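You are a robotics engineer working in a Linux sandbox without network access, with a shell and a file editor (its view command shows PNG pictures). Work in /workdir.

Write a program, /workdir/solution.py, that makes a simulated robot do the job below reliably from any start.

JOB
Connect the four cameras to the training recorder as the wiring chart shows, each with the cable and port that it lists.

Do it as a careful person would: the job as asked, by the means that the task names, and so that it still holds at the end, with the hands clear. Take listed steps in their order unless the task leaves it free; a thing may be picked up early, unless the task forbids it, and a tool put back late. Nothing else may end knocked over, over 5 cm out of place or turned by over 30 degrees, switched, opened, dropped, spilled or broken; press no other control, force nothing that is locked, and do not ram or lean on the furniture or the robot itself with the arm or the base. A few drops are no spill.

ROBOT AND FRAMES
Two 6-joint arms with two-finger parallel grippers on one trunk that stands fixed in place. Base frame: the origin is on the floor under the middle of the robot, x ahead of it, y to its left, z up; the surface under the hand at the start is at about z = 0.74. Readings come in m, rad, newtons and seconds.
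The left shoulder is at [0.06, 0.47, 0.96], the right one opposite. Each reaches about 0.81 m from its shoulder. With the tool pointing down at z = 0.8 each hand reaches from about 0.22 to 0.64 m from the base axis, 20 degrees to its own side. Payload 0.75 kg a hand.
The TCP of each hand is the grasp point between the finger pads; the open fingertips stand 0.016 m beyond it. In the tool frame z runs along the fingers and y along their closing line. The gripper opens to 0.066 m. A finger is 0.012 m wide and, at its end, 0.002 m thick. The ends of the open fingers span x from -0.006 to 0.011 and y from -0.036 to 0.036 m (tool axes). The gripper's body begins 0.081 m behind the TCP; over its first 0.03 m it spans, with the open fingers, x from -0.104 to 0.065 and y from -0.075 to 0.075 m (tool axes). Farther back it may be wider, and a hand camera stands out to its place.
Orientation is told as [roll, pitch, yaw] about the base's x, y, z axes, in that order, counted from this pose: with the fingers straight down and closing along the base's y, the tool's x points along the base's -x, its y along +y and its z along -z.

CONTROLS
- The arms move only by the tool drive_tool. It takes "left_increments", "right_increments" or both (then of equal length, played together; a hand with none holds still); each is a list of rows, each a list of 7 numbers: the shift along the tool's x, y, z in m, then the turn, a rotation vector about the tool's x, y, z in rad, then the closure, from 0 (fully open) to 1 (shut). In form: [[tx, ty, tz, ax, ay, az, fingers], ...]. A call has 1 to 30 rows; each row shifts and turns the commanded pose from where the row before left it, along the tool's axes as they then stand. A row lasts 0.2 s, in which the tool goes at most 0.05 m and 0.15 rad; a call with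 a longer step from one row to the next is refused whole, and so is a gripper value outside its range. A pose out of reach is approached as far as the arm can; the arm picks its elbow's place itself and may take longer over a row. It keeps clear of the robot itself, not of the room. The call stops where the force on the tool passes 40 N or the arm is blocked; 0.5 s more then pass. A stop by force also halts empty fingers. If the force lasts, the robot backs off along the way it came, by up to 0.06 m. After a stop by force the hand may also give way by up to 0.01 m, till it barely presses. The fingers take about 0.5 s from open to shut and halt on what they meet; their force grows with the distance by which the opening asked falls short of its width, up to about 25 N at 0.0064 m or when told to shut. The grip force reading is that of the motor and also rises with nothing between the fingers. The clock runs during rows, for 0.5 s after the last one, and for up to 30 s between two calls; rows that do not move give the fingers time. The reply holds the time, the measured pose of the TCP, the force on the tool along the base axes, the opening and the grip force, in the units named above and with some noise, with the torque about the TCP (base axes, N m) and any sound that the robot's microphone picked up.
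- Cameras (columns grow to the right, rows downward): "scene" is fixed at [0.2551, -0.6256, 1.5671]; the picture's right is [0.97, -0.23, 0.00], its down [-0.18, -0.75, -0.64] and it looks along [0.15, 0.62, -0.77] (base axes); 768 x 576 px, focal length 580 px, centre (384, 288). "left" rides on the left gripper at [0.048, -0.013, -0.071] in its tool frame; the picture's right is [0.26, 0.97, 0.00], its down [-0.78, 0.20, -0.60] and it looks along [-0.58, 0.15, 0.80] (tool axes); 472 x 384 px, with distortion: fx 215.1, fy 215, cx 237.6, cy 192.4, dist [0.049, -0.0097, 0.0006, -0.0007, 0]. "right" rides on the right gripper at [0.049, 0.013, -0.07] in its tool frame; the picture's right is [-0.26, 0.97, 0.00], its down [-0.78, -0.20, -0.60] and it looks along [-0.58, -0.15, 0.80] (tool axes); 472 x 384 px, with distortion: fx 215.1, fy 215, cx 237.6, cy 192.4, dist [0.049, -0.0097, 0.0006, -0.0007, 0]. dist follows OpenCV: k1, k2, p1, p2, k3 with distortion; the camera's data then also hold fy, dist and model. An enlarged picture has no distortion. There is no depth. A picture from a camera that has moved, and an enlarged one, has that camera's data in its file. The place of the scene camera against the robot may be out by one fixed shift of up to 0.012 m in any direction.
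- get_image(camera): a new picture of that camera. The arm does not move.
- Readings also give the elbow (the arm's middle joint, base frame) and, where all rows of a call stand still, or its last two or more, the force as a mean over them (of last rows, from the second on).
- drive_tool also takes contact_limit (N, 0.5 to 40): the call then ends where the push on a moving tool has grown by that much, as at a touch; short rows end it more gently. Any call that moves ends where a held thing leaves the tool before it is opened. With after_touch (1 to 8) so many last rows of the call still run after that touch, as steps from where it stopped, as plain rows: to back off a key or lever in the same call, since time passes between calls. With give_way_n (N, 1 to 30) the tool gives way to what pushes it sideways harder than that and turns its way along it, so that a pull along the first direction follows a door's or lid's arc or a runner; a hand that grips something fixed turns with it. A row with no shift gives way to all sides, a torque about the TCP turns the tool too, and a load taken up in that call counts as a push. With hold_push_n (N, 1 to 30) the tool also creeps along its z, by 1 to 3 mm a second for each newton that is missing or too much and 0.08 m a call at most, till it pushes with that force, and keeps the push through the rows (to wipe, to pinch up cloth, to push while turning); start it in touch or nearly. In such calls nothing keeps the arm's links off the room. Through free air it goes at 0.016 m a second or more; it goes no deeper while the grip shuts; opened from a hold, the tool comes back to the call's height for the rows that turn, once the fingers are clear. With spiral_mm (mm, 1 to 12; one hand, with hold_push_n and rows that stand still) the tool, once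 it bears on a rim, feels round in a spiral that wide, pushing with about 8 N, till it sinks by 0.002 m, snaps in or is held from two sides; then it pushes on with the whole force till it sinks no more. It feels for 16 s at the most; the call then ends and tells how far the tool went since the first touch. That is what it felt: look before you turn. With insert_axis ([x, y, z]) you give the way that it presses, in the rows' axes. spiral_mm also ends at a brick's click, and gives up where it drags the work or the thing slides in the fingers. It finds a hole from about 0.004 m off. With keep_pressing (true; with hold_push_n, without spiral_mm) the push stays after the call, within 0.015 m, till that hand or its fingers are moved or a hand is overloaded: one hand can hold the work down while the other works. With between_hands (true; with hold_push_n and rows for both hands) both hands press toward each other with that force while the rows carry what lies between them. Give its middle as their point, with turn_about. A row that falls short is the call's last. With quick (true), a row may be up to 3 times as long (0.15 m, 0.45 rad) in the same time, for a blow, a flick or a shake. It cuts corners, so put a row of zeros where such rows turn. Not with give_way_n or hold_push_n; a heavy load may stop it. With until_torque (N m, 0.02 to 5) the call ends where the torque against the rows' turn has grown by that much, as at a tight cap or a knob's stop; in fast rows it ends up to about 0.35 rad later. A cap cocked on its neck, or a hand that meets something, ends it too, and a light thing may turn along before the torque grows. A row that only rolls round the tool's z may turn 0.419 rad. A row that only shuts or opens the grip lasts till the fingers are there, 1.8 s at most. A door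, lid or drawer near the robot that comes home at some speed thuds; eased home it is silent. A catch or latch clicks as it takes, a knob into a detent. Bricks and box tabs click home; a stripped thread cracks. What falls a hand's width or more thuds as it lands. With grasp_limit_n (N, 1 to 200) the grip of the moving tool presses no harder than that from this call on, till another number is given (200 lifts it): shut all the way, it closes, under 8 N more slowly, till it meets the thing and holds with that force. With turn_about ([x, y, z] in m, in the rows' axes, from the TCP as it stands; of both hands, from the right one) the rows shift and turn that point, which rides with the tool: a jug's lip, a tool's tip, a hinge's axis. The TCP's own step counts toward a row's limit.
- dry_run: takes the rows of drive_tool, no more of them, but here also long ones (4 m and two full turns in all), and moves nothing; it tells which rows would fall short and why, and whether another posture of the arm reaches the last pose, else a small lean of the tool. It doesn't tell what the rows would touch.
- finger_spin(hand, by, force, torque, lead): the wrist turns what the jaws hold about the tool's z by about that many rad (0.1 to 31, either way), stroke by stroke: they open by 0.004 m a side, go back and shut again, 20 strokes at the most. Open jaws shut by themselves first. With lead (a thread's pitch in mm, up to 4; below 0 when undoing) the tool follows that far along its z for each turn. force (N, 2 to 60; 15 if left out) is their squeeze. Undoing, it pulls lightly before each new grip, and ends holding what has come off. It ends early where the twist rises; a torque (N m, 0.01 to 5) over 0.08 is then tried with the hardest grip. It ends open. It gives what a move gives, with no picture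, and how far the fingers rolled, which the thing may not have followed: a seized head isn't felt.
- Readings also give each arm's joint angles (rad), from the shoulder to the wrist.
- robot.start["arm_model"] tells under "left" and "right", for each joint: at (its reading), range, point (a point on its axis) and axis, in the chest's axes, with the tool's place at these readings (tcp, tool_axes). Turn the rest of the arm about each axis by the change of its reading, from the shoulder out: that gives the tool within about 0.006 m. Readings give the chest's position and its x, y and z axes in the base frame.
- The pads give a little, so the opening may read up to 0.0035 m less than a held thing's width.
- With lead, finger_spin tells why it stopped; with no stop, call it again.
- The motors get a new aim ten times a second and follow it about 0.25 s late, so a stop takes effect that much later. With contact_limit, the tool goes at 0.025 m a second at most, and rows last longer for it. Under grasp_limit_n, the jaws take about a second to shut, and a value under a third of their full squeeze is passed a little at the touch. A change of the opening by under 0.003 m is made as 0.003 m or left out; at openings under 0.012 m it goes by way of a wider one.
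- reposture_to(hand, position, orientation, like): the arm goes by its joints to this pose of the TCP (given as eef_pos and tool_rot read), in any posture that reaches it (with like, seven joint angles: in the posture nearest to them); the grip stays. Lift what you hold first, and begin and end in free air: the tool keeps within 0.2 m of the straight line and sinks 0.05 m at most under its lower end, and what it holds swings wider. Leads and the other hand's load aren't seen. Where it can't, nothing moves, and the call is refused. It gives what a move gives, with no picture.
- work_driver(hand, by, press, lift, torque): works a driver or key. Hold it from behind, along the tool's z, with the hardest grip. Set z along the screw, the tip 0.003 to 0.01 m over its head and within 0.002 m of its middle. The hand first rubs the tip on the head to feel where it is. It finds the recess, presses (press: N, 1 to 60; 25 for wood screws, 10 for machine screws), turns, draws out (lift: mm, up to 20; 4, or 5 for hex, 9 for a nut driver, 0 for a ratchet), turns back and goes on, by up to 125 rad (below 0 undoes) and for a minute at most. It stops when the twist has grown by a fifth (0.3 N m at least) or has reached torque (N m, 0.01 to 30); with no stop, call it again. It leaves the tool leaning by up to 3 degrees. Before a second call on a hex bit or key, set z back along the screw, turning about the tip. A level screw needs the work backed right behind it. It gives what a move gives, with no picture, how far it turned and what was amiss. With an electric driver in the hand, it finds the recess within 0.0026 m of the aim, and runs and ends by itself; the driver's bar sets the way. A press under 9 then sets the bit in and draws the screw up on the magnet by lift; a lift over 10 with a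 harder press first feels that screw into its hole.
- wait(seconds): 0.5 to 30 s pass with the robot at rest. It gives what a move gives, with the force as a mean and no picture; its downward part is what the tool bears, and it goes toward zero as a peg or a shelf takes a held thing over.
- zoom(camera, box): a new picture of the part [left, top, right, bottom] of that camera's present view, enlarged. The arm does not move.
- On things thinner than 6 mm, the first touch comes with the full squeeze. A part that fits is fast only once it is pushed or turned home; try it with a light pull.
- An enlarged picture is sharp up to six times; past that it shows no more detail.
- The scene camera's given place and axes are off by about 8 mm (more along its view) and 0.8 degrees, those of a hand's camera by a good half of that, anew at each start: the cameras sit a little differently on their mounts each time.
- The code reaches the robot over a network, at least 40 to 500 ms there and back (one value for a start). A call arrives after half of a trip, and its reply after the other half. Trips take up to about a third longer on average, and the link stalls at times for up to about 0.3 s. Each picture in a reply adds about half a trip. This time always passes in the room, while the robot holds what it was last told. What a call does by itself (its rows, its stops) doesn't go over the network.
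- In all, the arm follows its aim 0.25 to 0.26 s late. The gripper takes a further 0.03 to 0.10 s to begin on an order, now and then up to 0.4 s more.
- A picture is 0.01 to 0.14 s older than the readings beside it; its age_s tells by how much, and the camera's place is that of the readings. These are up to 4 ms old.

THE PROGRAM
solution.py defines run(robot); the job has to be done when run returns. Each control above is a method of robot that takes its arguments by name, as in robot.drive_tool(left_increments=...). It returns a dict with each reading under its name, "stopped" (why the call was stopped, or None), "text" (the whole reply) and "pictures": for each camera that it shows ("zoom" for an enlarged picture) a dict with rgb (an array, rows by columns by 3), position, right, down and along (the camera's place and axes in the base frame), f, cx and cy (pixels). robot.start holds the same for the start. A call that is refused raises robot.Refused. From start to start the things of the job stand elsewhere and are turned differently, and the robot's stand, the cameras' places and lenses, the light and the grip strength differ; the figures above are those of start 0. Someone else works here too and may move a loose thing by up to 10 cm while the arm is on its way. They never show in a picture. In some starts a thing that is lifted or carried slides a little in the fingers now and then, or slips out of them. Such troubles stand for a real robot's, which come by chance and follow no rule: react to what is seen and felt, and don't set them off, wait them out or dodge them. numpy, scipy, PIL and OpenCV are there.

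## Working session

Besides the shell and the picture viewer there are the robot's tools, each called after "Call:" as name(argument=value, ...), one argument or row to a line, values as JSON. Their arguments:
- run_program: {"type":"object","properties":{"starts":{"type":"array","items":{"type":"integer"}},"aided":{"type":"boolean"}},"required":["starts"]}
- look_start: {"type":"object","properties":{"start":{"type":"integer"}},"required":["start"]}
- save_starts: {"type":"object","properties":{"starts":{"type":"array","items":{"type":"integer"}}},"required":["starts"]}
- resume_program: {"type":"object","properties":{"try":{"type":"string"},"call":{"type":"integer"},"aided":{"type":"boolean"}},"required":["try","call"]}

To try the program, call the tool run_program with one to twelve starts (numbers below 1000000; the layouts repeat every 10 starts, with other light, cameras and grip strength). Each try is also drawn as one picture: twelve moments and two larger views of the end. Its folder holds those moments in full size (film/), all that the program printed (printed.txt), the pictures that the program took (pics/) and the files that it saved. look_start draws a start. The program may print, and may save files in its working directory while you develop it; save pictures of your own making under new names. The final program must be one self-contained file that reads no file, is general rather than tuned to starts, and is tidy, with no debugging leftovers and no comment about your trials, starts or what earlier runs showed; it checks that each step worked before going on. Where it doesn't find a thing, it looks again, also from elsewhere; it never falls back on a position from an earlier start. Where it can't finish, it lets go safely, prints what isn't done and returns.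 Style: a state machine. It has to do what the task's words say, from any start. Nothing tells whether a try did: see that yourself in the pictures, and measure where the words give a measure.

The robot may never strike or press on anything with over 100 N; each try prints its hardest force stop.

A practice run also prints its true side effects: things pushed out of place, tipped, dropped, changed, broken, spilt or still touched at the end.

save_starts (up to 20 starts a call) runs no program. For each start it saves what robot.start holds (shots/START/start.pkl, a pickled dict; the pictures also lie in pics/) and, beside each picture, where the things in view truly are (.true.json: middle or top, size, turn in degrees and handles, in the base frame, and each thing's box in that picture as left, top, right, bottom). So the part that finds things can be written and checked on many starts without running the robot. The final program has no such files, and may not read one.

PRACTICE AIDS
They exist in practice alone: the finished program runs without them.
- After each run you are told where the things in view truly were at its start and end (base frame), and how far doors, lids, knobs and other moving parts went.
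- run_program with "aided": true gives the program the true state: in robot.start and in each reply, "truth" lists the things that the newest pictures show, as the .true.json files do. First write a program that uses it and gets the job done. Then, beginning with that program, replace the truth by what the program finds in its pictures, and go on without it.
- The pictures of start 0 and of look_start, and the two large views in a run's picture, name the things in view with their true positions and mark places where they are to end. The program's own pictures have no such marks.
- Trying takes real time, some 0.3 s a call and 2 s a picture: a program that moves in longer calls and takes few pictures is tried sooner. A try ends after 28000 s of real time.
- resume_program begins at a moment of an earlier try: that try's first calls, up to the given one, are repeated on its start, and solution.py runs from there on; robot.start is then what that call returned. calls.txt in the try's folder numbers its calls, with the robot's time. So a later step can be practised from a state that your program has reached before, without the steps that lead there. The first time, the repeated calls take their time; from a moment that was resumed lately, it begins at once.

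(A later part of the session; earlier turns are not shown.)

Call:
run_program(
  starts=[160,161,162,163,164,165,166,167,168,169,173,179],
)

```text
start 160: the program ran to its end; ended at 747 s after 491 calls; force stops 25, the hardest at 67 N; side effects: none; picture: runs/055_start160/film.png
truly, at the start (base frame, m): red network cable middle [0.344, 0.314, 0.743]; red plug middle [0.255, 0.158, 0.745], turned 163.0 degrees; red plug middle [0.3, 0.13, 0.745], turned 163.0 degrees; green network cable middle [0.372, -0.231, 0.743]; green plug middle [0.349, -0.048, 0.745], turned -2.0 degrees; green plug middle [0.397, -0.049, 0.745], turned -2.0 degrees; orange network cable middle [0.412, 0.3, 0.745]; orange plug middle [0.391, 0.109, 0.745], turned 179.0 degrees; orange plug middle [0.431, 0.128, 0.745], turned 174.0 degrees; purple network cable middle [0.288, -0.235, 0.743]; purple plug middle [0.254, -0.055, 0.745], turned 4.0 degrees; purple plug middle [0.302, -0.051, 0.745], turned 4.0 degrees
truly, at the end (base frame, m): red network cable middle [0.304, 0.136, 0.754]; red plug middle [0.457, -0.058, 0.772], turned -90.0 degrees; red plug middle [0.457, 0.33, 0.772], turned -89.0 degrees; green network cable middle [0.279, 0.111, 0.751]; green plug middle [0.457, 0.195, 0.772], turned -90.0 degrees; green plug middle [0.457, 0.014, 0.772], turned -90.0 degrees; orange network cable middle [0.279, -0.18, 0.753]; orange plug middle [0.457, -0.275, 0.772], turned -90.0 degrees; orange plug middle [0.457, -0.094, 0.772], turned -90.0 degrees; purple network cable middle [0.303, -0.217, 0.754]; purple plug middle [0.457, -0.022, 0.772], turned -90.0 degrees; purple plug middle [0.457, -0.41, 0.772], turned -91.0 degrees

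start 161: the program ran to its end; ended at 1091 s after 630 calls; force stops 0; side effects: none; picture: runs/055_start161/film.png
truly, at the start (base frame, m): red network cable middle [0.252, 0.33, 0.743]; red plug middle [0.213, 0.15, 0.745], turned 175.0 degrees; red plug middle [0.26, 0.146, 0.745], turned 175.0 degrees; green network cable middle [0.324, -0.177, 0.744]; green plug middle [0.292, 0.003, 0.745], turned 5.0 degrees; green plug middle [0.34, 0.008, 0.745], turned 2.0 degrees; orange network cable middle [0.307, 0.268, 0.743]; orange plug middle [0.305, 0.084, 0.745], turned -146.0 degrees; orange plug middle [0.345, 0.11, 0.745], turned -146.0 degrees; purple network cable middle [0.266, -0.307, 0.744]; purple plug middle [0.208, -0.122, 0.745], turned 12.0 degrees; purple plug middle [0.242, -0.141, 0.745], turned 23.0 degrees
truly, at the end (base frame, m): red network cable middle [0.312, 0.197, 0.754]; red plug middle [0.457, -0.007, 0.772], turned -92.0 degrees; red plug middle [0.457, 0.38, 0.772], turned -89.0 degrees; green network cable middle [0.377, 0.041, 0.757]; green plug middle [0.457, 0.244, 0.772], turned -88.0 degrees; green plug middle [0.457, 0.064, 0.772], turned -89.0 degrees; orange network cable middle [0.324, -0.047, 0.753]; orange plug middle [0.457, -0.225, 0.772], turned -91.0 degrees; orange plug middle [0.457, -0.044, 0.772], turned -90.0 degrees; purple network cable middle [0.4, -0.104, 0.753]; purple plug middle [0.457, 0.028, 0.772], turned 90.0 degrees; purple plug middle [0.457, -0.359, 0.772], turned -92.0 degrees; teal t-shirt middle [0.321, -0.736, 0.786], its own corners (two of the hem, then the upper outer ends) [[0.364, -0.638, 0.742], [0.345, -0.67, 0.741], [0.281, -0.64, 0.771], [0.296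, -0.64, 0.744]], the middle of its top edge [0.3, -0.795, 0.819], 12% lying open

start 162: the program ran to its end; ended at 992 s after 628 calls; force stops 0; side effects: none; picture: runs/055_start162/film.png
truly, at the start (base frame, m): red network cable middle [0.287, 0.318, 0.743]; red plug middle [0.202, 0.155, 0.745], turned 160.0 degrees; red plug middle [0.247, 0.139, 0.745], turned 160.0 degrees; green network cable middle [0.392, -0.261, 0.745]; green plug middle [0.335, -0.089, 0.745], turned 15.0 degrees; green plug middle [0.381, -0.077, 0.745], turned 15.0 degrees; orange network cable middle [0.422, 0.315, 0.745]; orange plug middle [0.409, 0.171, 0.753], turned 142.0 degrees; orange plug middle [0.411, 0.126, 0.746], turned 153.0 degrees; purple network cable middle [0.323, -0.303, 0.743]; purple plug middle [0.206, -0.161, 0.745], turned 32.0 degrees; purple plug middle [0.246, -0.135, 0.745], turned 32.0 degrees
truly, at the end (base frame, m): red network cable middle [0.304, 0.186, 0.753]; red plug middle [0.457, -0.008, 0.772], turned -91.0 degrees; red plug middle [0.457, 0.38, 0.772], turned -89.0 degrees; green network cable middle [0.281, 0.14, 0.751]; green plug middle [0.457, 0.245, 0.772], turned -89.0 degrees; green plug middle [0.457, 0.064, 0.772], turned -90.0 degrees; orange network cable middle [0.401, -0.1, 0.763]; orange plug middle [0.457, -0.225, 0.772], turned -91.0 degrees; orange plug middle [0.457, -0.044, 0.772], turned -90.0 degrees; purple network cable middle [0.303, -0.167, 0.753]; purple plug middle [0.457, -0.36, 0.772], turned -91.0 degrees

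start 163: the program ran to its end; ended at 935 s after 615 calls; force stops 10, the hardest at 40 N; side effects: none; picture: runs/055_start163/film.png
truly, at the start (base frame, m): red network cable middle [0.259, 0.229, 0.744]; red plug middle [0.221, 0.047, 0.745], turned 176.0 degrees; red plug middle [0.269, 0.046, 0.745], turned 177.0 degrees; green network cable middle [0.324, -0.207, 0.744]; green plug middle [0.359, -0.03, 0.745], turned -15.0 degrees; green plug middle [0.395, -0.035, 0.745], turned -19.0 degrees; orange network cable middle [0.335, 0.279, 0.744]; orange plug middle [0.394, 0.105, 0.745], turned -156.0 degrees; orange plug middle [0.437, 0.125, 0.745], turned -153.0 degrees; purple network cable middle [0.236, -0.256, 0.744]; purple plug middle [0.196, -0.071, 0.745], turned 8.0 degrees; purple plug middle [0.241, -0.078, 0.745], turned 7.0 degrees
truly, at the end (base frame, m): red network cable middle [0.223, 0.052, 0.665]; green network cable middle [0.327, 0.078, 0.753]; green plug middle [0.457, 0.244, 0.772], turned -88.0 degrees; green plug middle [0.457, 0.064, 0.772], turned -91.0 degrees; orange network cable middle [0.373, -0.045, 0.777]; orange plug middle [0.457, -0.224, 0.773], turned -92.0 degrees; orange plug middle [0.457, -0.043, 0.772], turned -92.0 degrees; purple network cable middle [0.351, -0.013, 0.762]; purple plug middle [0.456, 0.027, 0.772], turned 92.0 degrees; teal t-shirt middle [0.321, -0.736, 0.786], its own corners (two of the hem, then the upper outer ends) [[0.364, -0.638, 0.742], [0.345, -0.67, 0.741], [0.281, -0.64, 0.771], [0.296, -0.64, 0.744]], the middle of its top edge [0.3, -0.795, 0.819], 12% lying open
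Not done: the purple cable's camera is not connected.
Not done: the red cable's camera is not connected.

start 164: the program ran to its end; ended at 1304 s after 726 calls; force stops 2, the hardest at 51 N; side effects: none; picture: runs/055_start164/film.png
truly, at the start (base frame, m): red network cable middle [0.334, 0.234, 0.743]; red plug middle [0.247, 0.072, 0.745], turned 160.0 degrees; red plug middle [0.292, 0.055, 0.745], turned 160.0 degrees; green network cable middle [0.375, -0.237, 0.744]; green plug middle [0.406, -0.057, 0.745], turned -16.0 degrees; green plug middle [0.454, -0.069, 0.745], turned -18.0 degrees; orange network cable middle [0.483, 0.288, 0.805]; orange plug middle [0.391, 0.163, 0.746], turned 162.0 degrees; orange plug middle [0.436, 0.148, 0.746], turned 161.0 degrees; purple network cable middle [0.281, -0.269, 0.744]; purple plug middle [0.239, -0.085, 0.745], turned 7.0 degrees; purple plug middle [0.283, -0.091, 0.745], turned 5.0 degrees
truly, at the end (base frame, m): red network cable middle [0.304, 0.236, 0.755]; red plug middle [0.457, 0.042, 0.772], turned -90.0 degrees; red plug middle [0.457, 0.43, 0.772], turned -89.0 degrees; green network cable middle [0.31, 0.125, 0.756]; green plug middle [0.457, 0.294, 0.772], turned -88.0 degrees; green plug middle [0.457, 0.114, 0.772], turned -89.0 degrees; orange network cable middle [0.323, 0.004, 0.752]; orange plug middle [0.457, -0.174, 0.772], turned -92.0 degrees; orange plug middle [0.456, 0.006, 0.772], turned -91.0 degrees; purple network cable middle [0.361, -0.11, 0.766]; purple plug middle [0.457, 0.078, 0.772], turned -90.0 degrees; purple plug middle [0.456, -0.309, 0.772], turned -92.0 degrees; teal t-shirt middle [0.321, -0.686, 0.786], its own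 corners (two of the hem, then the upper outer ends) [[0.364, -0.588, 0.742], [0.345, -0.62, 0.741], [0.281, -0.59, 0.771], [0.296, -0.59, 0.744]], the middle of its top edge [0.3, -0.745, 0.819], 12% lying open

start 165: the program ran to its end; ended at 781 s after 539 calls; force stops 5, the hardest at 40 N; side effects: none; picture: runs/055_start165/film.png
truly, at the start (base frame, m): red network cable middle [0.364, 0.34, 0.743]; red plug middle [0.297, 0.169, 0.745], turned 166.0 degrees; red plug middle [0.344, 0.157, 0.745], turned 166.0 degrees; green network cable middle [0.455, -0.222, 0.743]; green plug middle [0.439, -0.039, 0.745], turned -3.0 degrees; green plug middle [0.487, -0.041, 0.745], turned -3.0 degrees; orange network cable middle [0.447, 0.273, 0.743]; orange plug middle [0.401, 0.094, 0.745], turned 173.0 degrees; orange plug middle [0.448, 0.088, 0.745], turned 173.0 degrees; purple network cable middle [0.325, -0.27, 0.743]; purple plug middle [0.35, -0.088, 0.745], turned -16.0 degrees; purple plug middle [0.397, -0.101, 0.745], turned -16.0 degrees
truly, at the end (base frame, m): red network cable middle [0.354, 0.187, 0.752]; red plug middle [0.507, -0.008, 0.772], turned -91.0 degrees; red plug middle [0.507, 0.38, 0.772], turned -89.0 degrees; green network cable middle [0.331, 0.134, 0.753]; green plug middle [0.507, 0.244, 0.772], turned -88.0 degrees; green plug middle [0.507, 0.064, 0.772], turned -91.0 degrees; orange network cable middle [0.329, -0.132, 0.753]; orange plug middle [0.507, -0.225, 0.772], turned -90.0 degrees; orange plug middle [0.507, -0.044, 0.772], turned -90.0 degrees; purple network cable middle [0.353, -0.168, 0.754]; purple plug middle [0.507, 0.028, 0.772], turned -89.0 degrees; purple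 plug middle [0.507, -0.36, 0.772], turned -90.0 degrees

start 166: the program ran to its end; ended at 987 s after 624 calls; force stops 1, the hardest at 40 N; side effects: none; picture: runs/055_start166/film.png
truly, at the start (base frame, m): red network cable middle [0.382, 0.337, 0.743]; red plug middle [0.28, 0.184, 0.745], turned 154.0 degrees; red plug middle [0.323, 0.163, 0.745], turned 154.0 degrees; green network cable middle [0.448, -0.232, 0.743]; green plug middle [0.385, -0.072, 0.745], turned 33.0 degrees; green plug middle [0.425, -0.046, 0.745], turned 33.0 degrees; orange network cable middle [0.317, 0.252, 0.746]; orange plug middle [0.392, 0.085, 0.745], turned -147.0 degrees; orange plug middle [0.432, 0.111, 0.745], turned -147.0 degrees; purple network cable middle [0.271, -0.175, 0.743]; purple plug middle [0.306, 0.006, 0.745], turned -18.0 degrees; purple plug middle [0.351, -0.009, 0.745], turned -18.0 degrees
truly, at the end (base frame, m): red network cable middle [0.354, 0.188, 0.754]; red plug middle [0.507, -0.008, 0.772], turned -90.0 degrees; red plug middle [0.507, 0.38, 0.772], turned -89.0 degrees; green network cable middle [0.332, 0.175, 0.751]; green plug middle [0.507, 0.245, 0.772], turned -89.0 degrees; green plug middle [0.507, 0.064, 0.772], turned -90.0 degrees; orange network cable middle [0.328, -0.125, 0.756]; orange plug middle [0.507, -0.225, 0.772], turned -91.0 degrees; orange plug middle [0.507, -0.044, 0.772], turned -90.0 degrees; purple network cable middle [0.354, -0.167, 0.752]; purple plug middle [0.507, 0.028, 0.772], turned -90.0 degrees; purple plug middle [0.507, -0.36, 0.772], turned -91.0 degrees

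start 167: the program ran to its end; ended at 1028 s after 605 calls; force stops 2, the hardest at 40 N; side effects: none; picture: runs/055_start167/film.png
truly, at the start (base frame, m): red network cable middle [0.272, 0.256, 0.743]; red plug middle [0.222, 0.079, 0.745], turned 172.0 degrees; red plug middle [0.27, 0.072, 0.745], turned 172.0 degrees; green network cable middle [0.429, -0.195, 0.743]; green plug middle [0.393, -0.043, 0.745], turned 38.0 degrees; green plug middle [0.431, -0.013, 0.745], turned 38.0 degrees; orange network cable middle [0.412, 0.297, 0.744]; orange plug middle [0.38, 0.119, 0.745], turned 175.0 degrees; orange plug middle [0.428, 0.115, 0.745], turned 175.0 degrees; purple network cable middle [0.259, -0.359, 0.743]; purple plug middle [0.232, -0.177, 0.745], turned 1.0 degrees; purple plug middle [0.28, -0.176, 0.745], turned 1.0 degrees
truly, at the end (base frame, m): red network cable middle [0.304, 0.187, 0.751]; red plug middle [0.457, -0.008, 0.772], turned -90.0 degrees; red plug middle [0.457, 0.38, 0.772], turned -89.0 degrees; green network cable middle [0.421, 0.135, 0.752]; green plug middle [0.456, 0.246, 0.772], turned -92.0 degrees; green plug middle [0.457, 0.064, 0.772], turned -89.0 degrees; orange network cable middle [0.355, -0.084, 0.757]; orange plug middle [0.457, -0.225, 0.772], turned -89.0 degrees; orange plug middle [0.457, -0.044, 0.772], turned -91.0 degrees; purple network cable middle [0.303, -0.165, 0.753]; purple plug middle [0.457, 0.028, 0.772], turned -90.0 degrees; purple plug middle [0.457, -0.36, 0.772], turned -90.0 degrees; teal t-shirt middle [0.321, -0.736, 0.786], its own corners (two of the hem, then the upper outer ends) [[0.364, -0.638, 0.742], [0.346, -0.67, 0.741], [0.281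, -0.639, 0.771], [0.296, -0.64, 0.744]], the middle of its top edge [0.3, -0.795, 0.819], 12% lying open

start 168: the program ran to its end; ended at 857 s after 533 calls; force stops 2, the hardest at 40 N; side effects: none; picture: runs/055_start168/film.png
truly, at the start (base frame, m): red network cable middle [0.294, 0.218, 0.743]; red plug middle [0.194, 0.064, 0.745], turned 155.0 degrees; red plug middle [0.237, 0.043, 0.745], turned 155.0 degrees; green network cable middle [0.336, -0.179, 0.743]; green plug middle [0.314, 0.004, 0.745], turned -1.0 degrees; green plug middle [0.362, 0.003, 0.745], turned -1.0 degrees; orange network cable middle [0.419, 0.376, 0.744]; orange plug middle [0.373, 0.203, 0.745], turned 164.0 degrees; orange plug middle [0.419, 0.189, 0.745], turned 164.0 degrees; purple network cable middle [0.249, -0.245, 0.743]; purple plug middle [0.253, -0.061, 0.745], turned -9.0 degrees; purple plug middle [0.3, -0.068, 0.745], turned -9.0 degrees
truly, at the end (base frame, m): red network cable middle [0.304, 0.188, 0.752]; red plug middle [0.457, -0.008, 0.772], turned -91.0 degrees; red plug middle [0.457, 0.38, 0.772], turned -89.0 degrees; green network cable middle [0.282, 0.14, 0.754]; green plug middle [0.457, 0.245, 0.772], turned -89.0 degrees; green plug middle [0.457, 0.064, 0.772], turned -89.0 degrees; orange network cable middle [0.278, -0.137, 0.755]; orange plug middle [0.457, -0.225, 0.772], turned -91.0 degrees; orange plug middle [0.457, -0.044, 0.772], turned -89.0 degrees; purple network cable middle [0.304, -0.165, 0.753]; purple plug middle [0.457, 0.028, 0.772], turned -90.0 degrees; purple plug middle [0.457, -0.36, 0.772], turned -91.0 degrees

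start 169: the program ran to its end; ended at 2226 s after 1403 calls; force stops 1, the hardest at 40 N; side effects: none; picture: runs/055_start169/film.png
truly, at the start (base frame, m): red network cable middle [0.222, 0.334, 0.744]; red plug middle [0.184, 0.15, 0.745], turned 177.0 degrees; red plug middle [0.227, 0.155, 0.745], turned 173.0 degrees; green network cable middle [0.388, -0.323, 0.743]; green plug middle [0.375, -0.149, 0.745], turned 12.0 degrees; green plug middle [0.422, -0.139, 0.745], turned 12.0 degrees; orange network cable middle [0.32, 0.281, 0.744]; orange plug middle [0.38, 0.107, 0.745], turned -156.0 degrees; orange plug middle [0.422, 0.128, 0.745], turned -152.0 degrees; purple network cable middle [0.282, -0.201, 0.743]; purple plug middle [0.291, -0.017, 0.745], turned -10.0 degrees; purple plug middle [0.338, -0.026, 0.745], turned -10.0 degrees
truly, at the end (base frame, m): red network cable middle [0.36, 0.19, 0.762]; red plug middle [0.457, 0.38, 0.772], turned -90.0 degrees; red plug middle [0.456, -0.008, 0.772], turned 89.0 degrees; green network cable middle [0.306, 0.144, 0.752]; green plug middle [0.457, 0.246, 0.772], turned -92.0 degrees; green plug middle [0.457, 0.064, 0.772], turned -92.0 degrees; orange network cable middle [0.361, -0.052, 0.757]; orange plug middle [0.457, -0.224, 0.772], turned -92.0 degrees; orange plug middle [0.457, -0.044, 0.772], turned -89.0 degrees; purple network cable middle [0.304, -0.169, 0.752]; purple plug middle [0.457, 0.028, 0.772], turned -89.0 degrees; purple plug middle [0.457, -0.359, 0.772], turned -92.0 degrees
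Not done: the red cable's recorder port is not connected.

start 173: the program ran to its end; ended at 942 s after 632 calls; force stops 1, the hardest at 40 N; side effects: none; picture: runs/055_start173/film.png
truly, at the start (base frame, m): red network cable middle [0.259, 0.229, 0.744]; red plug middle [0.221, 0.048, 0.745], turned 176.0 degrees; red plug middle [0.269, 0.046, 0.745], turned 177.0 degrees; green network cable middle [0.324, -0.207, 0.744]; green plug middle [0.359, -0.03, 0.745], turned -15.0 degrees; green plug middle [0.395, -0.035, 0.745], turned -19.0 degrees; orange network cable middle [0.335, 0.279, 0.744]; orange plug middle [0.394, 0.105, 0.745], turned -156.0 degrees; orange plug middle [0.437, 0.125, 0.745], turned -153.0 degrees; purple network cable middle [0.236, -0.256, 0.744]; purple plug middle [0.196, -0.071, 0.745], turned 8.0 degrees; purple plug middle [0.241, -0.078, 0.745], turned 7.0 degrees
truly, at the end (base frame, m): red network cable middle [0.304, 0.185, 0.753]; red plug middle [0.457, -0.008, 0.772], turned -91.0 degrees; red plug middle [0.457, 0.38, 0.772], turned -89.0 degrees; green network cable middle [0.35, 0.045, 0.757]; green plug middle [0.457, 0.245, 0.772], turned -88.0 degrees; green plug middle [0.457, 0.064, 0.772], turned -88.0 degrees; orange network cable middle [0.311, -0.068, 0.752]; orange plug middle [0.457, -0.224, 0.772], turned -92.0 degrees; orange plug middle [0.457, -0.044, 0.772], turned -90.0 degrees; purple network cable middle [0.347, -0.111, 0.779]; purple plug middle [0.457, 0.028, 0.772], turned 90.0 degrees; purple plug middle [0.457, -0.359, 0.772], turned -92.0 degrees

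start 179: the program ran to its end; ended at 2239 s after 1234 calls; force stops 2, the hardest at 50 N; side effects: cw green cable is still touched; picture: runs/055_start179/film.png
truly, at the start (base frame, m): red network cable middle [0.222, 0.334, 0.744]; red plug middle [0.184, 0.15, 0.745], turned 177.0 degrees; red plug middle [0.227, 0.156, 0.745], turned 173.0 degrees; green network cable middle [0.388, -0.323, 0.743]; green plug middle [0.375, -0.149, 0.745], turned 12.0 degrees; green plug middle [0.422, -0.139, 0.745], turned 12.0 degrees; orange network cable middle [0.32, 0.281, 0.744]; orange plug middle [0.38, 0.107, 0.745], turned -156.0 degrees; orange plug middle [0.422, 0.128, 0.745], turned -152.0 degrees; purple network cable middle [0.282, -0.201, 0.743]; purple plug middle [0.291, -0.017, 0.745], turned -10.0 degrees; purple plug middle [0.338, -0.026, 0.745], turned -10.0 degrees
truly, at the end (base frame, m): red network cable middle [0.396, 0.114, 0.765]; red plug middle [0.456, 0.38, 0.772], turned -88.0 degrees; red plug middle [0.457, -0.007, 0.772], turned 89.0 degrees; green network cable middle [0.296, 0.167, 0.772]; green plug middle [0.456, 0.246, 0.772], turned -92.0 degrees; green plug middle [0.457, 0.064, 0.772], turned -90.0 degrees; orange network cable middle [0.284, -0.103, 0.752]; orange plug middle [0.457, -0.224, 0.772], turned -92.0 degrees; orange plug middle [0.456, -0.044, 0.771], turned -90.0 degrees; purple network cable middle [0.186, -0.161, 0.738]; purple plug middle [0.223, -0.034, 0.746], turned -76.0 degrees; purple plug middle [0.406, -0.111, 0.745], turned -83.0 degrees
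Not done: the purple cable's recorder port is not connected.
```

```bash
cd /workdir && for s in 160 161 162 163 164 165 166 167 168 169 173 179; do echo "$s $(grep -h '^order' runs/055_start$s/printed.txt runs/055_start$s/dbg.txt | head -1 | cut -c1-200)"; done; cat dev/brief.py | head -40
```

```text
160 
161 
162 
163 
164 
165 
166 
167 
168 
169 
173 
179 
import sys,glob,re
for d in sorted(glob.glob(f'/workdir/runs/{sys.argv[1]}*')):
    lo=int(sys.argv[2]) if len(sys.argv)>2 else 0; hi=int(sys.argv[3]) if len(sys.argv)>3 else 1e9
    print('==',d.split('/')[-1]); cur=''; 
    for l in open(d+'/dbg.txt'):
        if not l.startswith('['): continue
        n=int(l[1:l.index(']')]); t=l[l.index(']')+1:].strip()
        if not lo<=n<=hi: continue
        t=re.sub(r"the (\w)\w+ cable's (?:recorder )?(\w)\w+",lambda m:m.group(1).upper()+m.group(2),t); t=re.sub(r'\s+',' ',t).replace('[ ','[').replace(', ',',').replace('0.','.').replace('left','L').replace('right','R').replace('direct','d').replace('relay0','r')
        if t.startswith('## pick') or t.startswith('## tug'):
            t=re.sub(r'\[[^\]]*\] ypr \[(\S+) [^\]]*\]',r'\1',t); t=re.sub(r' \S+$','',t)
            if cur: print(cur)
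            cur=f'{n} '+t[3:].replace('pick ','')
        elif t.startswith('## lay'): cur+=' >'+re.sub(r'## lay down\s*(back)?\s*\[(\S+) (\S+) \S+\s*\] ypr \[(\S+) .*',r'\1(\2\3\4)',t)
        elif t.startswith('## home'): cur+=' HOME'
        elif t.startswith('## let go'): pass
        elif t.startswith('## regrip'): cur+=' RG'
        elif t.startswith('##'): cur+=' '+t[3:]
        elif t.startswith('[stopped'): cur+=' !stop'
        elif 'out of reach' in t: cur+=' !short'
        elif t.startswith('no route'): cur+=' !route'
        elif t.startswith('-- grasp'): cur+=' g'
        elif t.startswith('-- lift'): cur+=' l'
        elif t.startswith('-- enter'): cur+=' e'
        elif t.startswith('-- inspect'): cur+=' INSPECT'
        elif t.startswith('tug width'): cur+=' w'+t.split()[2]
    print(re.sub(r'( !route)+',' !route',cur))
```

```bash
cd /workdir && python3 dev/brief.py 055_start169 | cut -c1-170 | head -150
```

```text
== 055_start169
 order [('purple',.278,None),('orange',.355,.2374880255455334),('red',.237,None),('green',.39,None)]
91 Pc R (21,0,0) d21 [.35 -.019] 80 g l e HOME
131 Oc L (25,0,0) r [.39 .101] -64 g l >(33.-14.-9.)
154 Oc R (25,0,0) d25 [.329 -.141] -92 g l e HOME
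191 Gc R (25,0,-9) r [.381 -.136] 100 g l >(29.10.9.)
215 Gc L (25,0,0) d25 [.284 .097] 104 g l e HOME
268 tug Rc L 1 (8,0,0) [.326 .126] -8. w.0036 >(35.24.15.)
306 tug Rc L 1 (25,0,0) [.198 .224] 16. w.0036 >(31.32.12.)
329 Rc L (21,0,0) d21 [.237 .286] 176 g l e HOME
367 Gp R (32,-15,-17) r [.451 -.035] 88 g l >(35.14.9.)
392 tug Gp L 15 (8,0,0) [.44 .272] 68. w.0032 >(31.22.105.)
413 tug Gp L 7 (8,0,-12) [.439 .266] 84. w.004 >(31.34.9.)
435 Gp L (32,15,0) d32 [.429 .219] -20 g l
460 tug Gp L 7 (8,0,0) [.461 .225] 64. w.0021 >(41.30.6.)
480 tug Gp L 1 (25,0,0) [.459 .224] -4. w.003 >(37.-2.-6.)
502 Gp L (32,42,0) d32 [.447 -.04 ] -88 g l e HOME
541 Op R (17,-15,17) d17 [.48 -.165] -84 g l RG >(418.6-156.7-84.7) g
568 Op R (25,15,9) d25 [.451 -.178] -84 g l e HOME
605 Pp R (21,0,0) r [.298 -.059] 60 g l >(33.2.45.)
628 Pp L (25,-15,0) d25 [.321 .02 ] 60 g l e HOME
686 tug Rp L 1 (8,0,0) [.401 .191] -56. w.0034 >(43.14.-3.)
724 Rp L (40,0,0) d40 [.42 .186] -8
727 tug Rp L 1 (8,0,12) [.489 .146] -24.
753 Rp L (25,0,0) r [.418 .186] -8
779 tug Rp L 9 (8,0,0) [.202 .032] -132. w.003 >(31..-12.)
802 Rp R (21,15,-44) d21 [.186 -.003] -164
806 Rp L (40,-15,17) d40 [.189 .002] -163 g l e not home [12.7 2.2 -1.5]
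874 Rp L (32,0,26) d32 [.369 .244] 56
900 tug Rp L 9 (8,0,0) [.494 -.009] -48. w.0063 >(39.-6.-6.)
940 Rp L (32,0,26) d32 [.369 .238] 44
943 Rp L (32,0,26) d32 [.415 .215] -16
969 Rp L (32,0,26) d32 [.368 .238] 48
972 Rp L (25,0,35) d25 [.451 .433] -112 !short
998 tug Rp L 5 (8,0,0) [.499 -.011] -24.
1023 Rp L (32,0,26) d32 [.368 .238] 48
1026 Rp L (32,-15,35) d32 [.451 .434] -116 !short
1052 Rp L (8,15,9) d40 [.358 .235] 164
1055 Rp L (32,0,26) d32 [.349 .23 ] 77
1059 tug Rp L 1 (8,0,12) [.455 .425] -10.
1086 tug Rp L 7 (8,0,12) [.498 -.011] -36. w.0008
1122 Rp L (-5,0,35) d40 [.357 .238] 160
1125 Rp L (32,0,26) d32 [.349 .237] 82
1129 Rp L (21,-54,44) d21 [.454 .423] -100 g
1160 Rp L (8,0,0) d40 [.351 .236] 168
1185 tug Rp R 3 (8,-25,12) [.49 -.011] -12. w.0015 !stop
1219 Rp L (8,0,9) d40 [.345 .233] 180
1222 Rp L (32,0,0) d32 [.344 .231] 80
1226 tug Rp L 3 (25,25,12) [.453 .428] -16.
1253 tug Rp L 15 (8,0,0) [.499 -.012] -68. w.0034 >(27.-2.-105.) !stop
1289 Rp R (32,-15,-9) d32 [.391 .036] 120
1293 Rp L (32,0,0) d32 [.366 .207] -84
1305 Rp R (32,-15,-17) d32 [.4 .035] 124
1309 Rp L (40,15,-9) d40 [.374 .163] -86
1336 Rp L (32,0,-26) d32 [.345 .246] 152
1361 Rp R (32,0,-35) d32 [.4 .036] 124
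1367 Rp L (40,0,-26) d40 [.338 .369] -80
1370 Rp L (40,0,9) d40 [.385 .257] 82
1397 Rp L (25,-15,-9) d25 [.336 .241] 168
```

```bash
cd /workdir && awk -F'[][]' '$2>=804 && $2<=876' runs/055_start169/dbg.txt | cut -c1-230 | head -100
```

```text
[804] hover [2.3]
[805] high 137 0.86 [189.1   2.2 748.3] ypr [-163.4   -2.4   31.2]
[805] -- choose t 1221 cpu 91
[805] -- approach t 1221 cpu 92
[806] ## pick the red cable's recorder port left (40, -15, 17) direct40 [0.189 0.002] -163 15.1
[808] hover [1.7]
[809] high 107 0.82 [188.7  -2.2 749.8] ypr [-163.1   -2.7   31.4]
[809] -- choose t 1234 cpu 93
[809] -- grasp t 1234 cpu 93
[809] grasp the red cable's recorder port (40, -15, 9) [188.6  -2.2 747.2] ypr [-163.1    0.     0. ]
[811] lying 98 0.83 [187.2  -3.3 749.5] ypr [-163.1   -3.    31.4]
[811] opening 0.029018067022990875 0 0.21425606
[813] lying 119 0.79 [186.7  -3.2 749.4] ypr [-163.    -2.9   31.5]
[815] down [-0.7  0.2  0.8  3.6 -0.2  3.8]
[817] -- lift t 1243 cpu 93
[817] width 0.0144
[819] held 81 0.6 [ 2.2 -0.7  0.5] ypr [ 1.2 -1.2 -1. ] w 0.0141
[819] held 87 0.66 [ 5.9  0.  -0.7] ypr [ 1.3 -1.7 -1. ] w 0.0141
[819] -- carry t 1244 cpu 94
[821] -- align t 1255 cpu 94
[823] held 81 0.76 [ 6.1  0.1 -1.1] ypr [ 0.8 -1.5 -2.7] w 0.0133
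[823] socket 0.94 92 1.0 [474.9  -3.9 770.9] ypr [ 0.9 -0.1  0. ] tip [-26.6  -3.9  -4.4]
[823] reconciled 53 rms 0.56 last [ 0.6 -0.3 -0.9  0.  -0.2  0.1] [-2.1  0.2 -0.5  3.1  0.9  1.1 -0.   0.4 -0. ]
[825] socket 0.9 91 1.0 [474.3  -3.7 771.6] ypr [ 1.2 -0.1  0. ] tip [-9.9 -3.3 -5.9]
[825] reconciled 54 rms 0.56 last [ 0.2 -0.2 -0.2  0.  -0.1  0.2] [-2.1  0.2 -0.5  3.1  0.9  1.2 -0.1  0.4 -0. ]
[825] -- enter t 1257 cpu 94
[830] enter [-4.3 -2.4  3.1] [-0.9  1.   1.2] [1.1 2.  1.3] [ 2.3  0.9 -0.8] [ 3.   1.  -0.2]
[830] -- seat t 1267 cpu 94
[831] shove 5 [ 4.8  0.5 -0.2] [0.1 0.  0.1] [-9.7, 7.8, 4.5]
[832] shove 6 [ 7.3  0.5 -0.1] [ 0.1 -0.2  0.1] [-10.7, 7.2, 5.4]
[833] shove 7 [ 8.2  0.6 -0.5] [ 0.  -0.1  0.3] [-14.2, 24.7, 4.2]
[834] shove 11 [ 9.   1.  -0.9] [ 0.3 -0.1  0.2] [-25.3, 22.0, 7.4]
[835] shove 15 [11.1  0.8 -1.5] [ 0.2 -0.2  0.2] [-28.1, 22.6, 6.3]
[836]    [text] heard: snap
[836] shove 16 [14.7  1.2 -1.3] [ 0.1 -0.3  0.4] [-18.0, -0.1, 4.8]
[839] pressed [13.7  1.7 -1.6]
[840] -- withdraw t 1284 cpu 94
[840] ## not home [12.7  2.2 -1.5]
[842] shove -5 [ 7.2  1.  -1.4] [-0.2  0.3  0.3] [10.7, -19.3, -0.7]
[843] shove -6 [ 4.9  1.2 -1. ] [-0.3  0.2  0.4] [12.5, -14.5, -4.0]
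[844] shove -7 [-4.4 -0.7 -0.9] [-0.2  0.7  0.1] [4.5, -5.3, 0.7]
[846] -- align t 1292 cpu 94
[848] -- let_go t 1293 cpu 94
[848] ## let go
[852] -- survey t 1300 cpu 94
[854] survey left 0 0.11 [('red', 3.0, 0.451, -0.004, 160)]
[856] survey left 0 -0.11 []
[858] survey left -0.1 0 []
[860] survey left 0.08 0 []
[862] survey left 0 0.34 [('red', 6.2, 0.369, 0.244, 56)]
[864] survey left -0.1 0.25 [('red', 4.3, 0.355, 0.235, 180)]
[866] survey left 0 0.55 []
[869] survey right 0 -0.34 []
[871] survey right -0.1 -0.25 []
[873] survey right 0 -0.55 []
[873] hidden [('red', 0.34, 0.17), ('red', 0.34, 0.18), ('red', 0.35, 0.11), ('red', 0.35, 0.24), ('red', 0.37, 0.19), ('red', 0.37, 0.24), ('red', 0.38, 0.03), ('red', 0.41, 0.21), ('red', 0.42, 0.2), ('red', 0.46, -0.01), ('red'
[873] -- approach t 1326 cpu 99
[874] ## pick the red cable's recorder port left (32, 0, 26) direct32 [0.369 0.244] 56 12.1
[876] hover []
[876] -- let_go t 1333 cpu 100
[876] ## let go
```

```bash
cd /workdir && python3 dev/brief.py 055_start163 | cut -c1-170; python3 dev/brief.py 055_start179 | cut -c1-170
```

```text
== 055_start163
 order [('purple',.251,None),('orange',.369,.2705753309929837),('red',.271,None),('green',.331,None)]
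104 Oc L (25,0,0) r [.396 .099] -64 g l >(29.-8.-9.)
127 Oc R (21,0,0) d21 [.291 -.069] -92 g l e HOME
165 Gc R (25,0,0) r [.36 -.02] 76 g l >(37.6.6.)
189 Gc L (25,-15,0) d25 [.366 .06 ] 72 g l e HOME
228 tug Op L 5 (8,0,0) [.456 .024] -48. w.0038 >(37.-2.-45.)
250 Op R (25,15,17) d25 [.444 .047] -40 g l e not home [1.7 6.5 4.1] e HOME
305 Rp L (40,0,0) d40 [.268 .019] -92 g l e HOME
361 tug Gp R 15 (8,0,0) [.458 .081] 16. w.0035 >(41.8.6.)
383 Gp L (25,-54,0) d25 [.456 .101] 64 g l RG >(411.810.964.3) g !stop l RG >(419.810.962.6) !stop
424 Gp L (25,-42,0) d25 [.455 .113] 60 g l e not home [2.1 -.1 .4] e HOME
496 tug Pp R 3 (8,0,0) [.419 -.084] 12. w.0038 >(39.10.45.)
534 tug Pp L 1 (25,0,0) [.202 -.078] -132. w.0029 >(31.-10.-105.)
557 Pp R (40,0,-17) d40 [.214 -.191] -108 g l e !stop !stop !stop !stop !stop HOME !stop !stop !stop !stop !stop INSPECT
== 055_start179
 order [('purple',.279,None),('orange',.357,.23644086347135884),('red',.236,None),('green',.391,None)]
83 Pc R (21,0,0) d21 [.35 -.018] 80 g l e HOME
119 Oc L (25,0,0) r [.39 .107] -64 g l >(33.-14.-9.)
142 Oc R (25,0,0) d25 [.327 -.141] -92 g l e HOME
180 Gc R (25,0,-9) r [.378 -.131] 104 g l >(33.12.105.)
204 Gc L (25,0,0) d25 [.331 .122] 104 g l e HOME
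259 tug Rc L 1 (25,0,0) [.202 .137] 18. w.0032 >(27.8.-12.)
299 tug Rc L 7 (8,0,0) [.199 .093] -164. w.0038 >(39.-4.-105.)
321 Rc L (40,-15,0) d21 [.209 -.094] -128 g l RG >(271.4-92.-112.4) g l e HOME
373 Op R (17,0,17) d17 [.475 -.165] -92 g l RG >(341.6-158.-89.2) g
400 Op R (25,15,0) d25 [.324 -.165] -124 g l e HOME
436 tug Gp R 7 (8,0,0) [.468 .007] 36. w.004 >(43.6.45.)
473 tug Gp L 1 (8,0,0) [.263 .074] -144. w.0032 >(29..-12.)
510 tug Gp L 1 (8,0,0) [.398 -.044] -24. w.0042 >(35.-6.-3.)
547 tug Gp R 12 (8,0,0) [.566 -.055] -24. w.0
581 tug Gp R 15 (8,0,12) [.578 -.051] -2. w.0013
615 tug Gp L 3 (8,0,0) [.262 .059] -144. w.003 >(35.10.-12.)
655 tug Gp L 1 (8,0,0) [.393 .142] 24. w.0029 >(35.18.45.)
693 tug Gp L 26 (8,0,0) [.593 -.094] -2. w.0036 >(39.-12.-75.)
715 Gp L (40,0,-17) d40 [.46 -.017] -24 g l e HOME
760 Pp R (32,42,0) r [.236 -.047] 88
763 Pp R (25,0,17) r [.238 -.043] 90 g l !stop
804 Rp L (40,0,0) d40 [.261 .218] 100
813 Pp R (40,54,0) d40 [.199 -.042] 96 g !short
842 tug Rp L 7 (8,0,0) [.243 .257] 92. w.0036 >(41.16.45.)
880 tug Rp L 3 (8,0,0) [.293 .183] -14. w.0032 >(31.12.-12.)
919 tug Rp L 3 (8,0,-12) [.207 -.021] -124. w.0042 >(33.-8.-9.)
943 Rp R (32,0,0) d32 [.329 -.134] -92
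946 Rp R (25,-30,35) d25 [.328 -.129] -91 g l RG >(326.8-128.9-91.1) !stop
971 Rp R (32,-30,35) d32 [.266 -.095] 156 g
982 Rp R (32,-15,35) d32 [.266 -.094] 152
985 Rp R (25,0,-9) r [.285 -.107] -171
988 Rp R (32,0,-17) d32 [.286 -.096] 142 g
999 Rp R (32,0,-17) d32 [.266 -.094] 152
1002 tug Rp R 1 (8,0,0) [.273 -.096] 12.
1027 tug Rp R 3 (8,0,0) [.268 -.092] 18.
1052 tug Rp L 1 (8,0,0) [.403 -.028] -48. w.0021 >(39.4.-45.)
1072 Rp L (8,0,44) d40 [.275 -.055] 156
1076 Rp R (32,0,0) d32 [.275 -.054] 134
1079 Rp R (32,0,-9) d32 [.27 -.044] -173
1083 Rp L (8,0,53) d40 [.278 -.049] 161 g l RG >(292.46.1-153.1) l e HOME
1147 tug Pp R 5 (8,0,0) [.442 -.356] -4. w.0017 >(33.4.6.)
1169 Pp R (17,0,0) r [.303 -.216] 8 g l >(37.-8..)
1192 Pp R (8,0,-9) r [.287 -.114] 20 g l >(33.-12.-3.)
1215 tug Pp R 1 (8,0,0) [.316 -.11 ] . w.0032 >(43.-10..)
```

View /workdir/runs/055_start163/film.png

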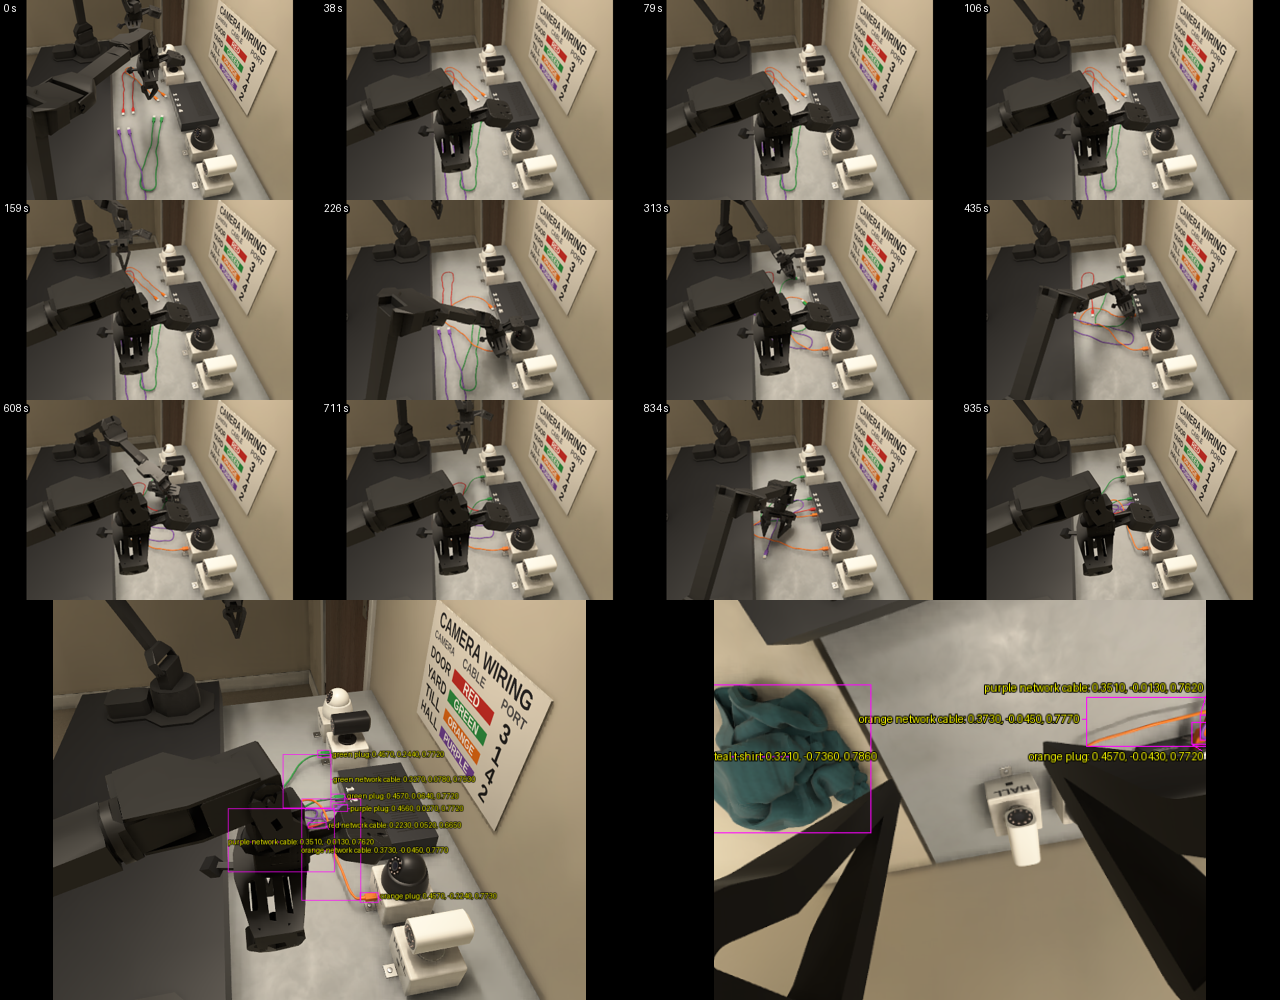

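```bash
cd /workdir && awk -F'[][]' '$2<=110' runs/055_start163/dbg.txt | cut -c1-260 | grep -v 'reconciled' | head -70; sed -n '/^class Cable/,/^def /p' src/40_models.py | head -90
```

```text
[0] -- calibrate t 0 cpu 1
[4] fingers 89 1.0
[4] calibrated left [ 0.7 -0.7 -1.5] ypr [ 0.1  0.1 -0.2] [1.075 1.011 0.915]
[8] fingers 92 1.0
[8] calibrated right [-2.5 -1.2 -0.8] ypr [ 0.3  0.  -0.2] [1.143 0.991 0.866]
[8] -- read_chart t 14 cpu 3
[10] chart right [140.696] [0.682 0.603]
[12] chart right [-99.184  21.007 140.665] [0. 0. 0. 0.]
[14] chart right [] [0. 0. 0.]
[16] chart right [142.38] [0. 0. 0.]
[18] chart right [] [0. 0.]
[20] chart right [-99.276] [ 0.     0.    -0.486 -0.63 ]
[22] chart right [] [0.535]
[25] chart left [] [-2.141 -1.975 -1.637]
[27] chart left [ 23.359 139.439] [0. 0. 0.]
[29] chart left [] [0. 0. 0.]
[31] chart left [] [-0.562  0.     0.     0.458]
[33] chart left [] [0.]
[35] chart left [-98.318] [0. 0.]
[37] chart left [0.067] [0. 0.]
[37] -- find_devices t 58 cpu 10
[39] far 0.3 []
[40] far 0.3 ["the green cable's camera"]
[42] far 0.04 ["the red cable's recorder port", "the purple cable's recorder port", "the green cable's recorder port"]
[43] far 0.04 ["the orange cable's recorder port", "the red cable's recorder port", "the purple cable's recorder port"]
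[46] far -0.3 ["the orange cable's camera"]
[47] far -0.3 []
[49] far -0.1 ["the green cable's recorder port", "the purple cable's recorder port", "the red cable's recorder port", "the orange cable's recorder port"]
[50] far -0.1 ["the orange cable's camera"]
[53] far 0.2 ["the green cable's camera"]
[54] far 0.2 ["the green cable's recorder port"]
[56] far 0.37 []
[57] far 0.37 ["the green cable's camera"]
[60] far -0.2 ["the orange cable's camera"]
[61] far -0.2 ["the orange cable's camera"]
[63] far -0.37 ["the orange cable's camera"]
[64] far -0.37 []
[67] far 0.01 []
[68] far 0.01 []
[68] -- measure_sockets t 102 cpu 15
[71] near right [("the orange cable's camera", '[ 472.4 -219.8  771.9] ypr [-0.2 -0.8 -0.1]')]
[73] near right [("the orange cable's camera", '[ 476.9 -220.2  772.1] ypr [ 0.1 -1.2  0.1]')]
[75] near right [("the orange cable's recorder port", '[469.9 -41.9 775. ] ypr [ 0.6 -0.8  0.1]'), ("the red cable's recorder port", '[469.7  -6.3 775. ] ypr [ 0.7 -0.8  0.3]')]
[77] near right [("the orange cable's recorder port", '[467.8 -40.8 773. ] ypr [ 0.3 -0.5  0.2]'), ("the red cable's recorder port", '[468.1  -5.1 772.8] ypr [ 0.2 -0.3  0.2]')]
[79] near right [("the green cable's recorder port", '[464.   65.2 772.2] ypr [ 0.2 -0.2  0.2]'), ("the red cable's recorder port", '[464.   -5.9 772.1] ypr [-0.1 -0.3 -0.2]'), ("the purple cable's recorder port", '[464.   29.6 772.2] ypr [ 0.1 -0.2 -0. ]')]
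[81] near right [("the green cable's recorder port", '[466.   65.2 771.7] ypr [ 0.9 -0.2  0.2]'), ("the purple cable's recorder port", '[466.2  29.5 772. ] ypr [ 0.8 -0.2  0. ]'), ("the red cable's recorder port", '[466.7  -6.  772. ] ypr [ 0.5 -0.2 -0.2]')]
[84] near left [("the green cable's camera", '[470.9 246.2 774.2] ypr [ 1.3 -0.3 -0.5]')]
[86] near left [("the green cable's camera", '[471.9 245.5 771.7] ypr [ 0.6 -0.  -0.2]')]
[88] near left [("the green cable's recorder port", '[467.2  64.3 770.7] ypr [ 0.3 -0.4  0.1]'), ("the purple cable's recorder port", '[467.3  28.6 770.8] ypr [ 0.1 -0.5 -0.2]')]
[90] near left [("the green cable's recorder port", '[467.   65.3 773. ] ypr [ 0.3 -0.5 -0.2]'), ("the purple cable's recorder port", '[467.5  29.5 772.8] ypr [ 0.2 -0.3 -0.4]')]
[92] near left [("the red cable's recorder port", '[463.5  -7.1 772.7] ypr [ 0.5 -0.5  0. ]'), ("the orange cable's recorder port", '[463.7 -42.9 772.8] ypr [ 0.3 -0.5 -0.2]'), ("the purple cable's recorder port", '[463.4  28.6 772.5] ypr [ 0.7 -0.3  0.2]')]
[94] near left [("the orange cable's recorder port", '[467.5 -43.3 772.2] ypr [-0.3 -0.2 -0.3]'), ("the purple cable's recorder port", '[467.4  28.2 772.4] ypr [-0.1 -0.4  0.1]'), ("the red cable's recorder port", '[467.3  -7.4 772.4] ypr [-0.2 -0.3 -0.1]')]
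[94] sockets [("the green cable's camera", '[468.9 245.3 772. ] ypr [-0.1  0.   0. ]'), ("the green cable's recorder port", '[466.9  64.5 772. ] ypr [0.1 0.  0. ]'), ("the purple cable's recorder port", '[466.7  28.6 772. ] ypr [0. 0. 0.]'), ("the orange cable
[94] -- sort_out t 145 cpu 17
[100] over green purple [ 0.272 -0.342] 11
[100] over purple green [ 0.27  -0.276] 25
[100] over orange red [0.296 0.299] 9
[100] over red orange [0.25  0.369] 7
[100] ## order [('purple', 0.251, None), ('orange', 0.369, 0.2705753309929837), ('red', 0.271, None), ('green', 0.331, None)]
[100] -- survey t 153 cpu 17
[102] survey left 0 0.11 [('green', 0, 0.359, -0.017, 76), ('orange', 0, 0.396, 0.099, -64), ('orange', 0, 0.441, 0.119, -60), ('red', 0, 0.268, 0.039, -92)]
[104] survey left 0 -0.11 [('green', 0, 0.36, -0.019, 76), ('green', 0, 0.396, -0.025, 72), ('purple', 0, 0.238, -0.067, 96), ('red', 1.6, 0.269, 0.038, -92)]
[104] -- approach t 159 cpu 20
[104] ## pick the orange cable's camera left (25, 0, 0) relay0 [0.396 0.099] -64 67.0
[106] hover [0]
[107] high 133 0.93 [399.6  96.6 743.5] ypr [-65.5   0.3   3.6]
[107] -- choose t 164 cpu 21
[107] -- grasp t 164 cpu 21
[107] grasp the orange cable's camera (25, 0, 0) [399.6  96.6 743.3] ypr [-65.5   0.    0. ]
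[109] lying 122 0.98 [399.5  96.5 744.7] ypr [-66.    0.5  -0.5]
```

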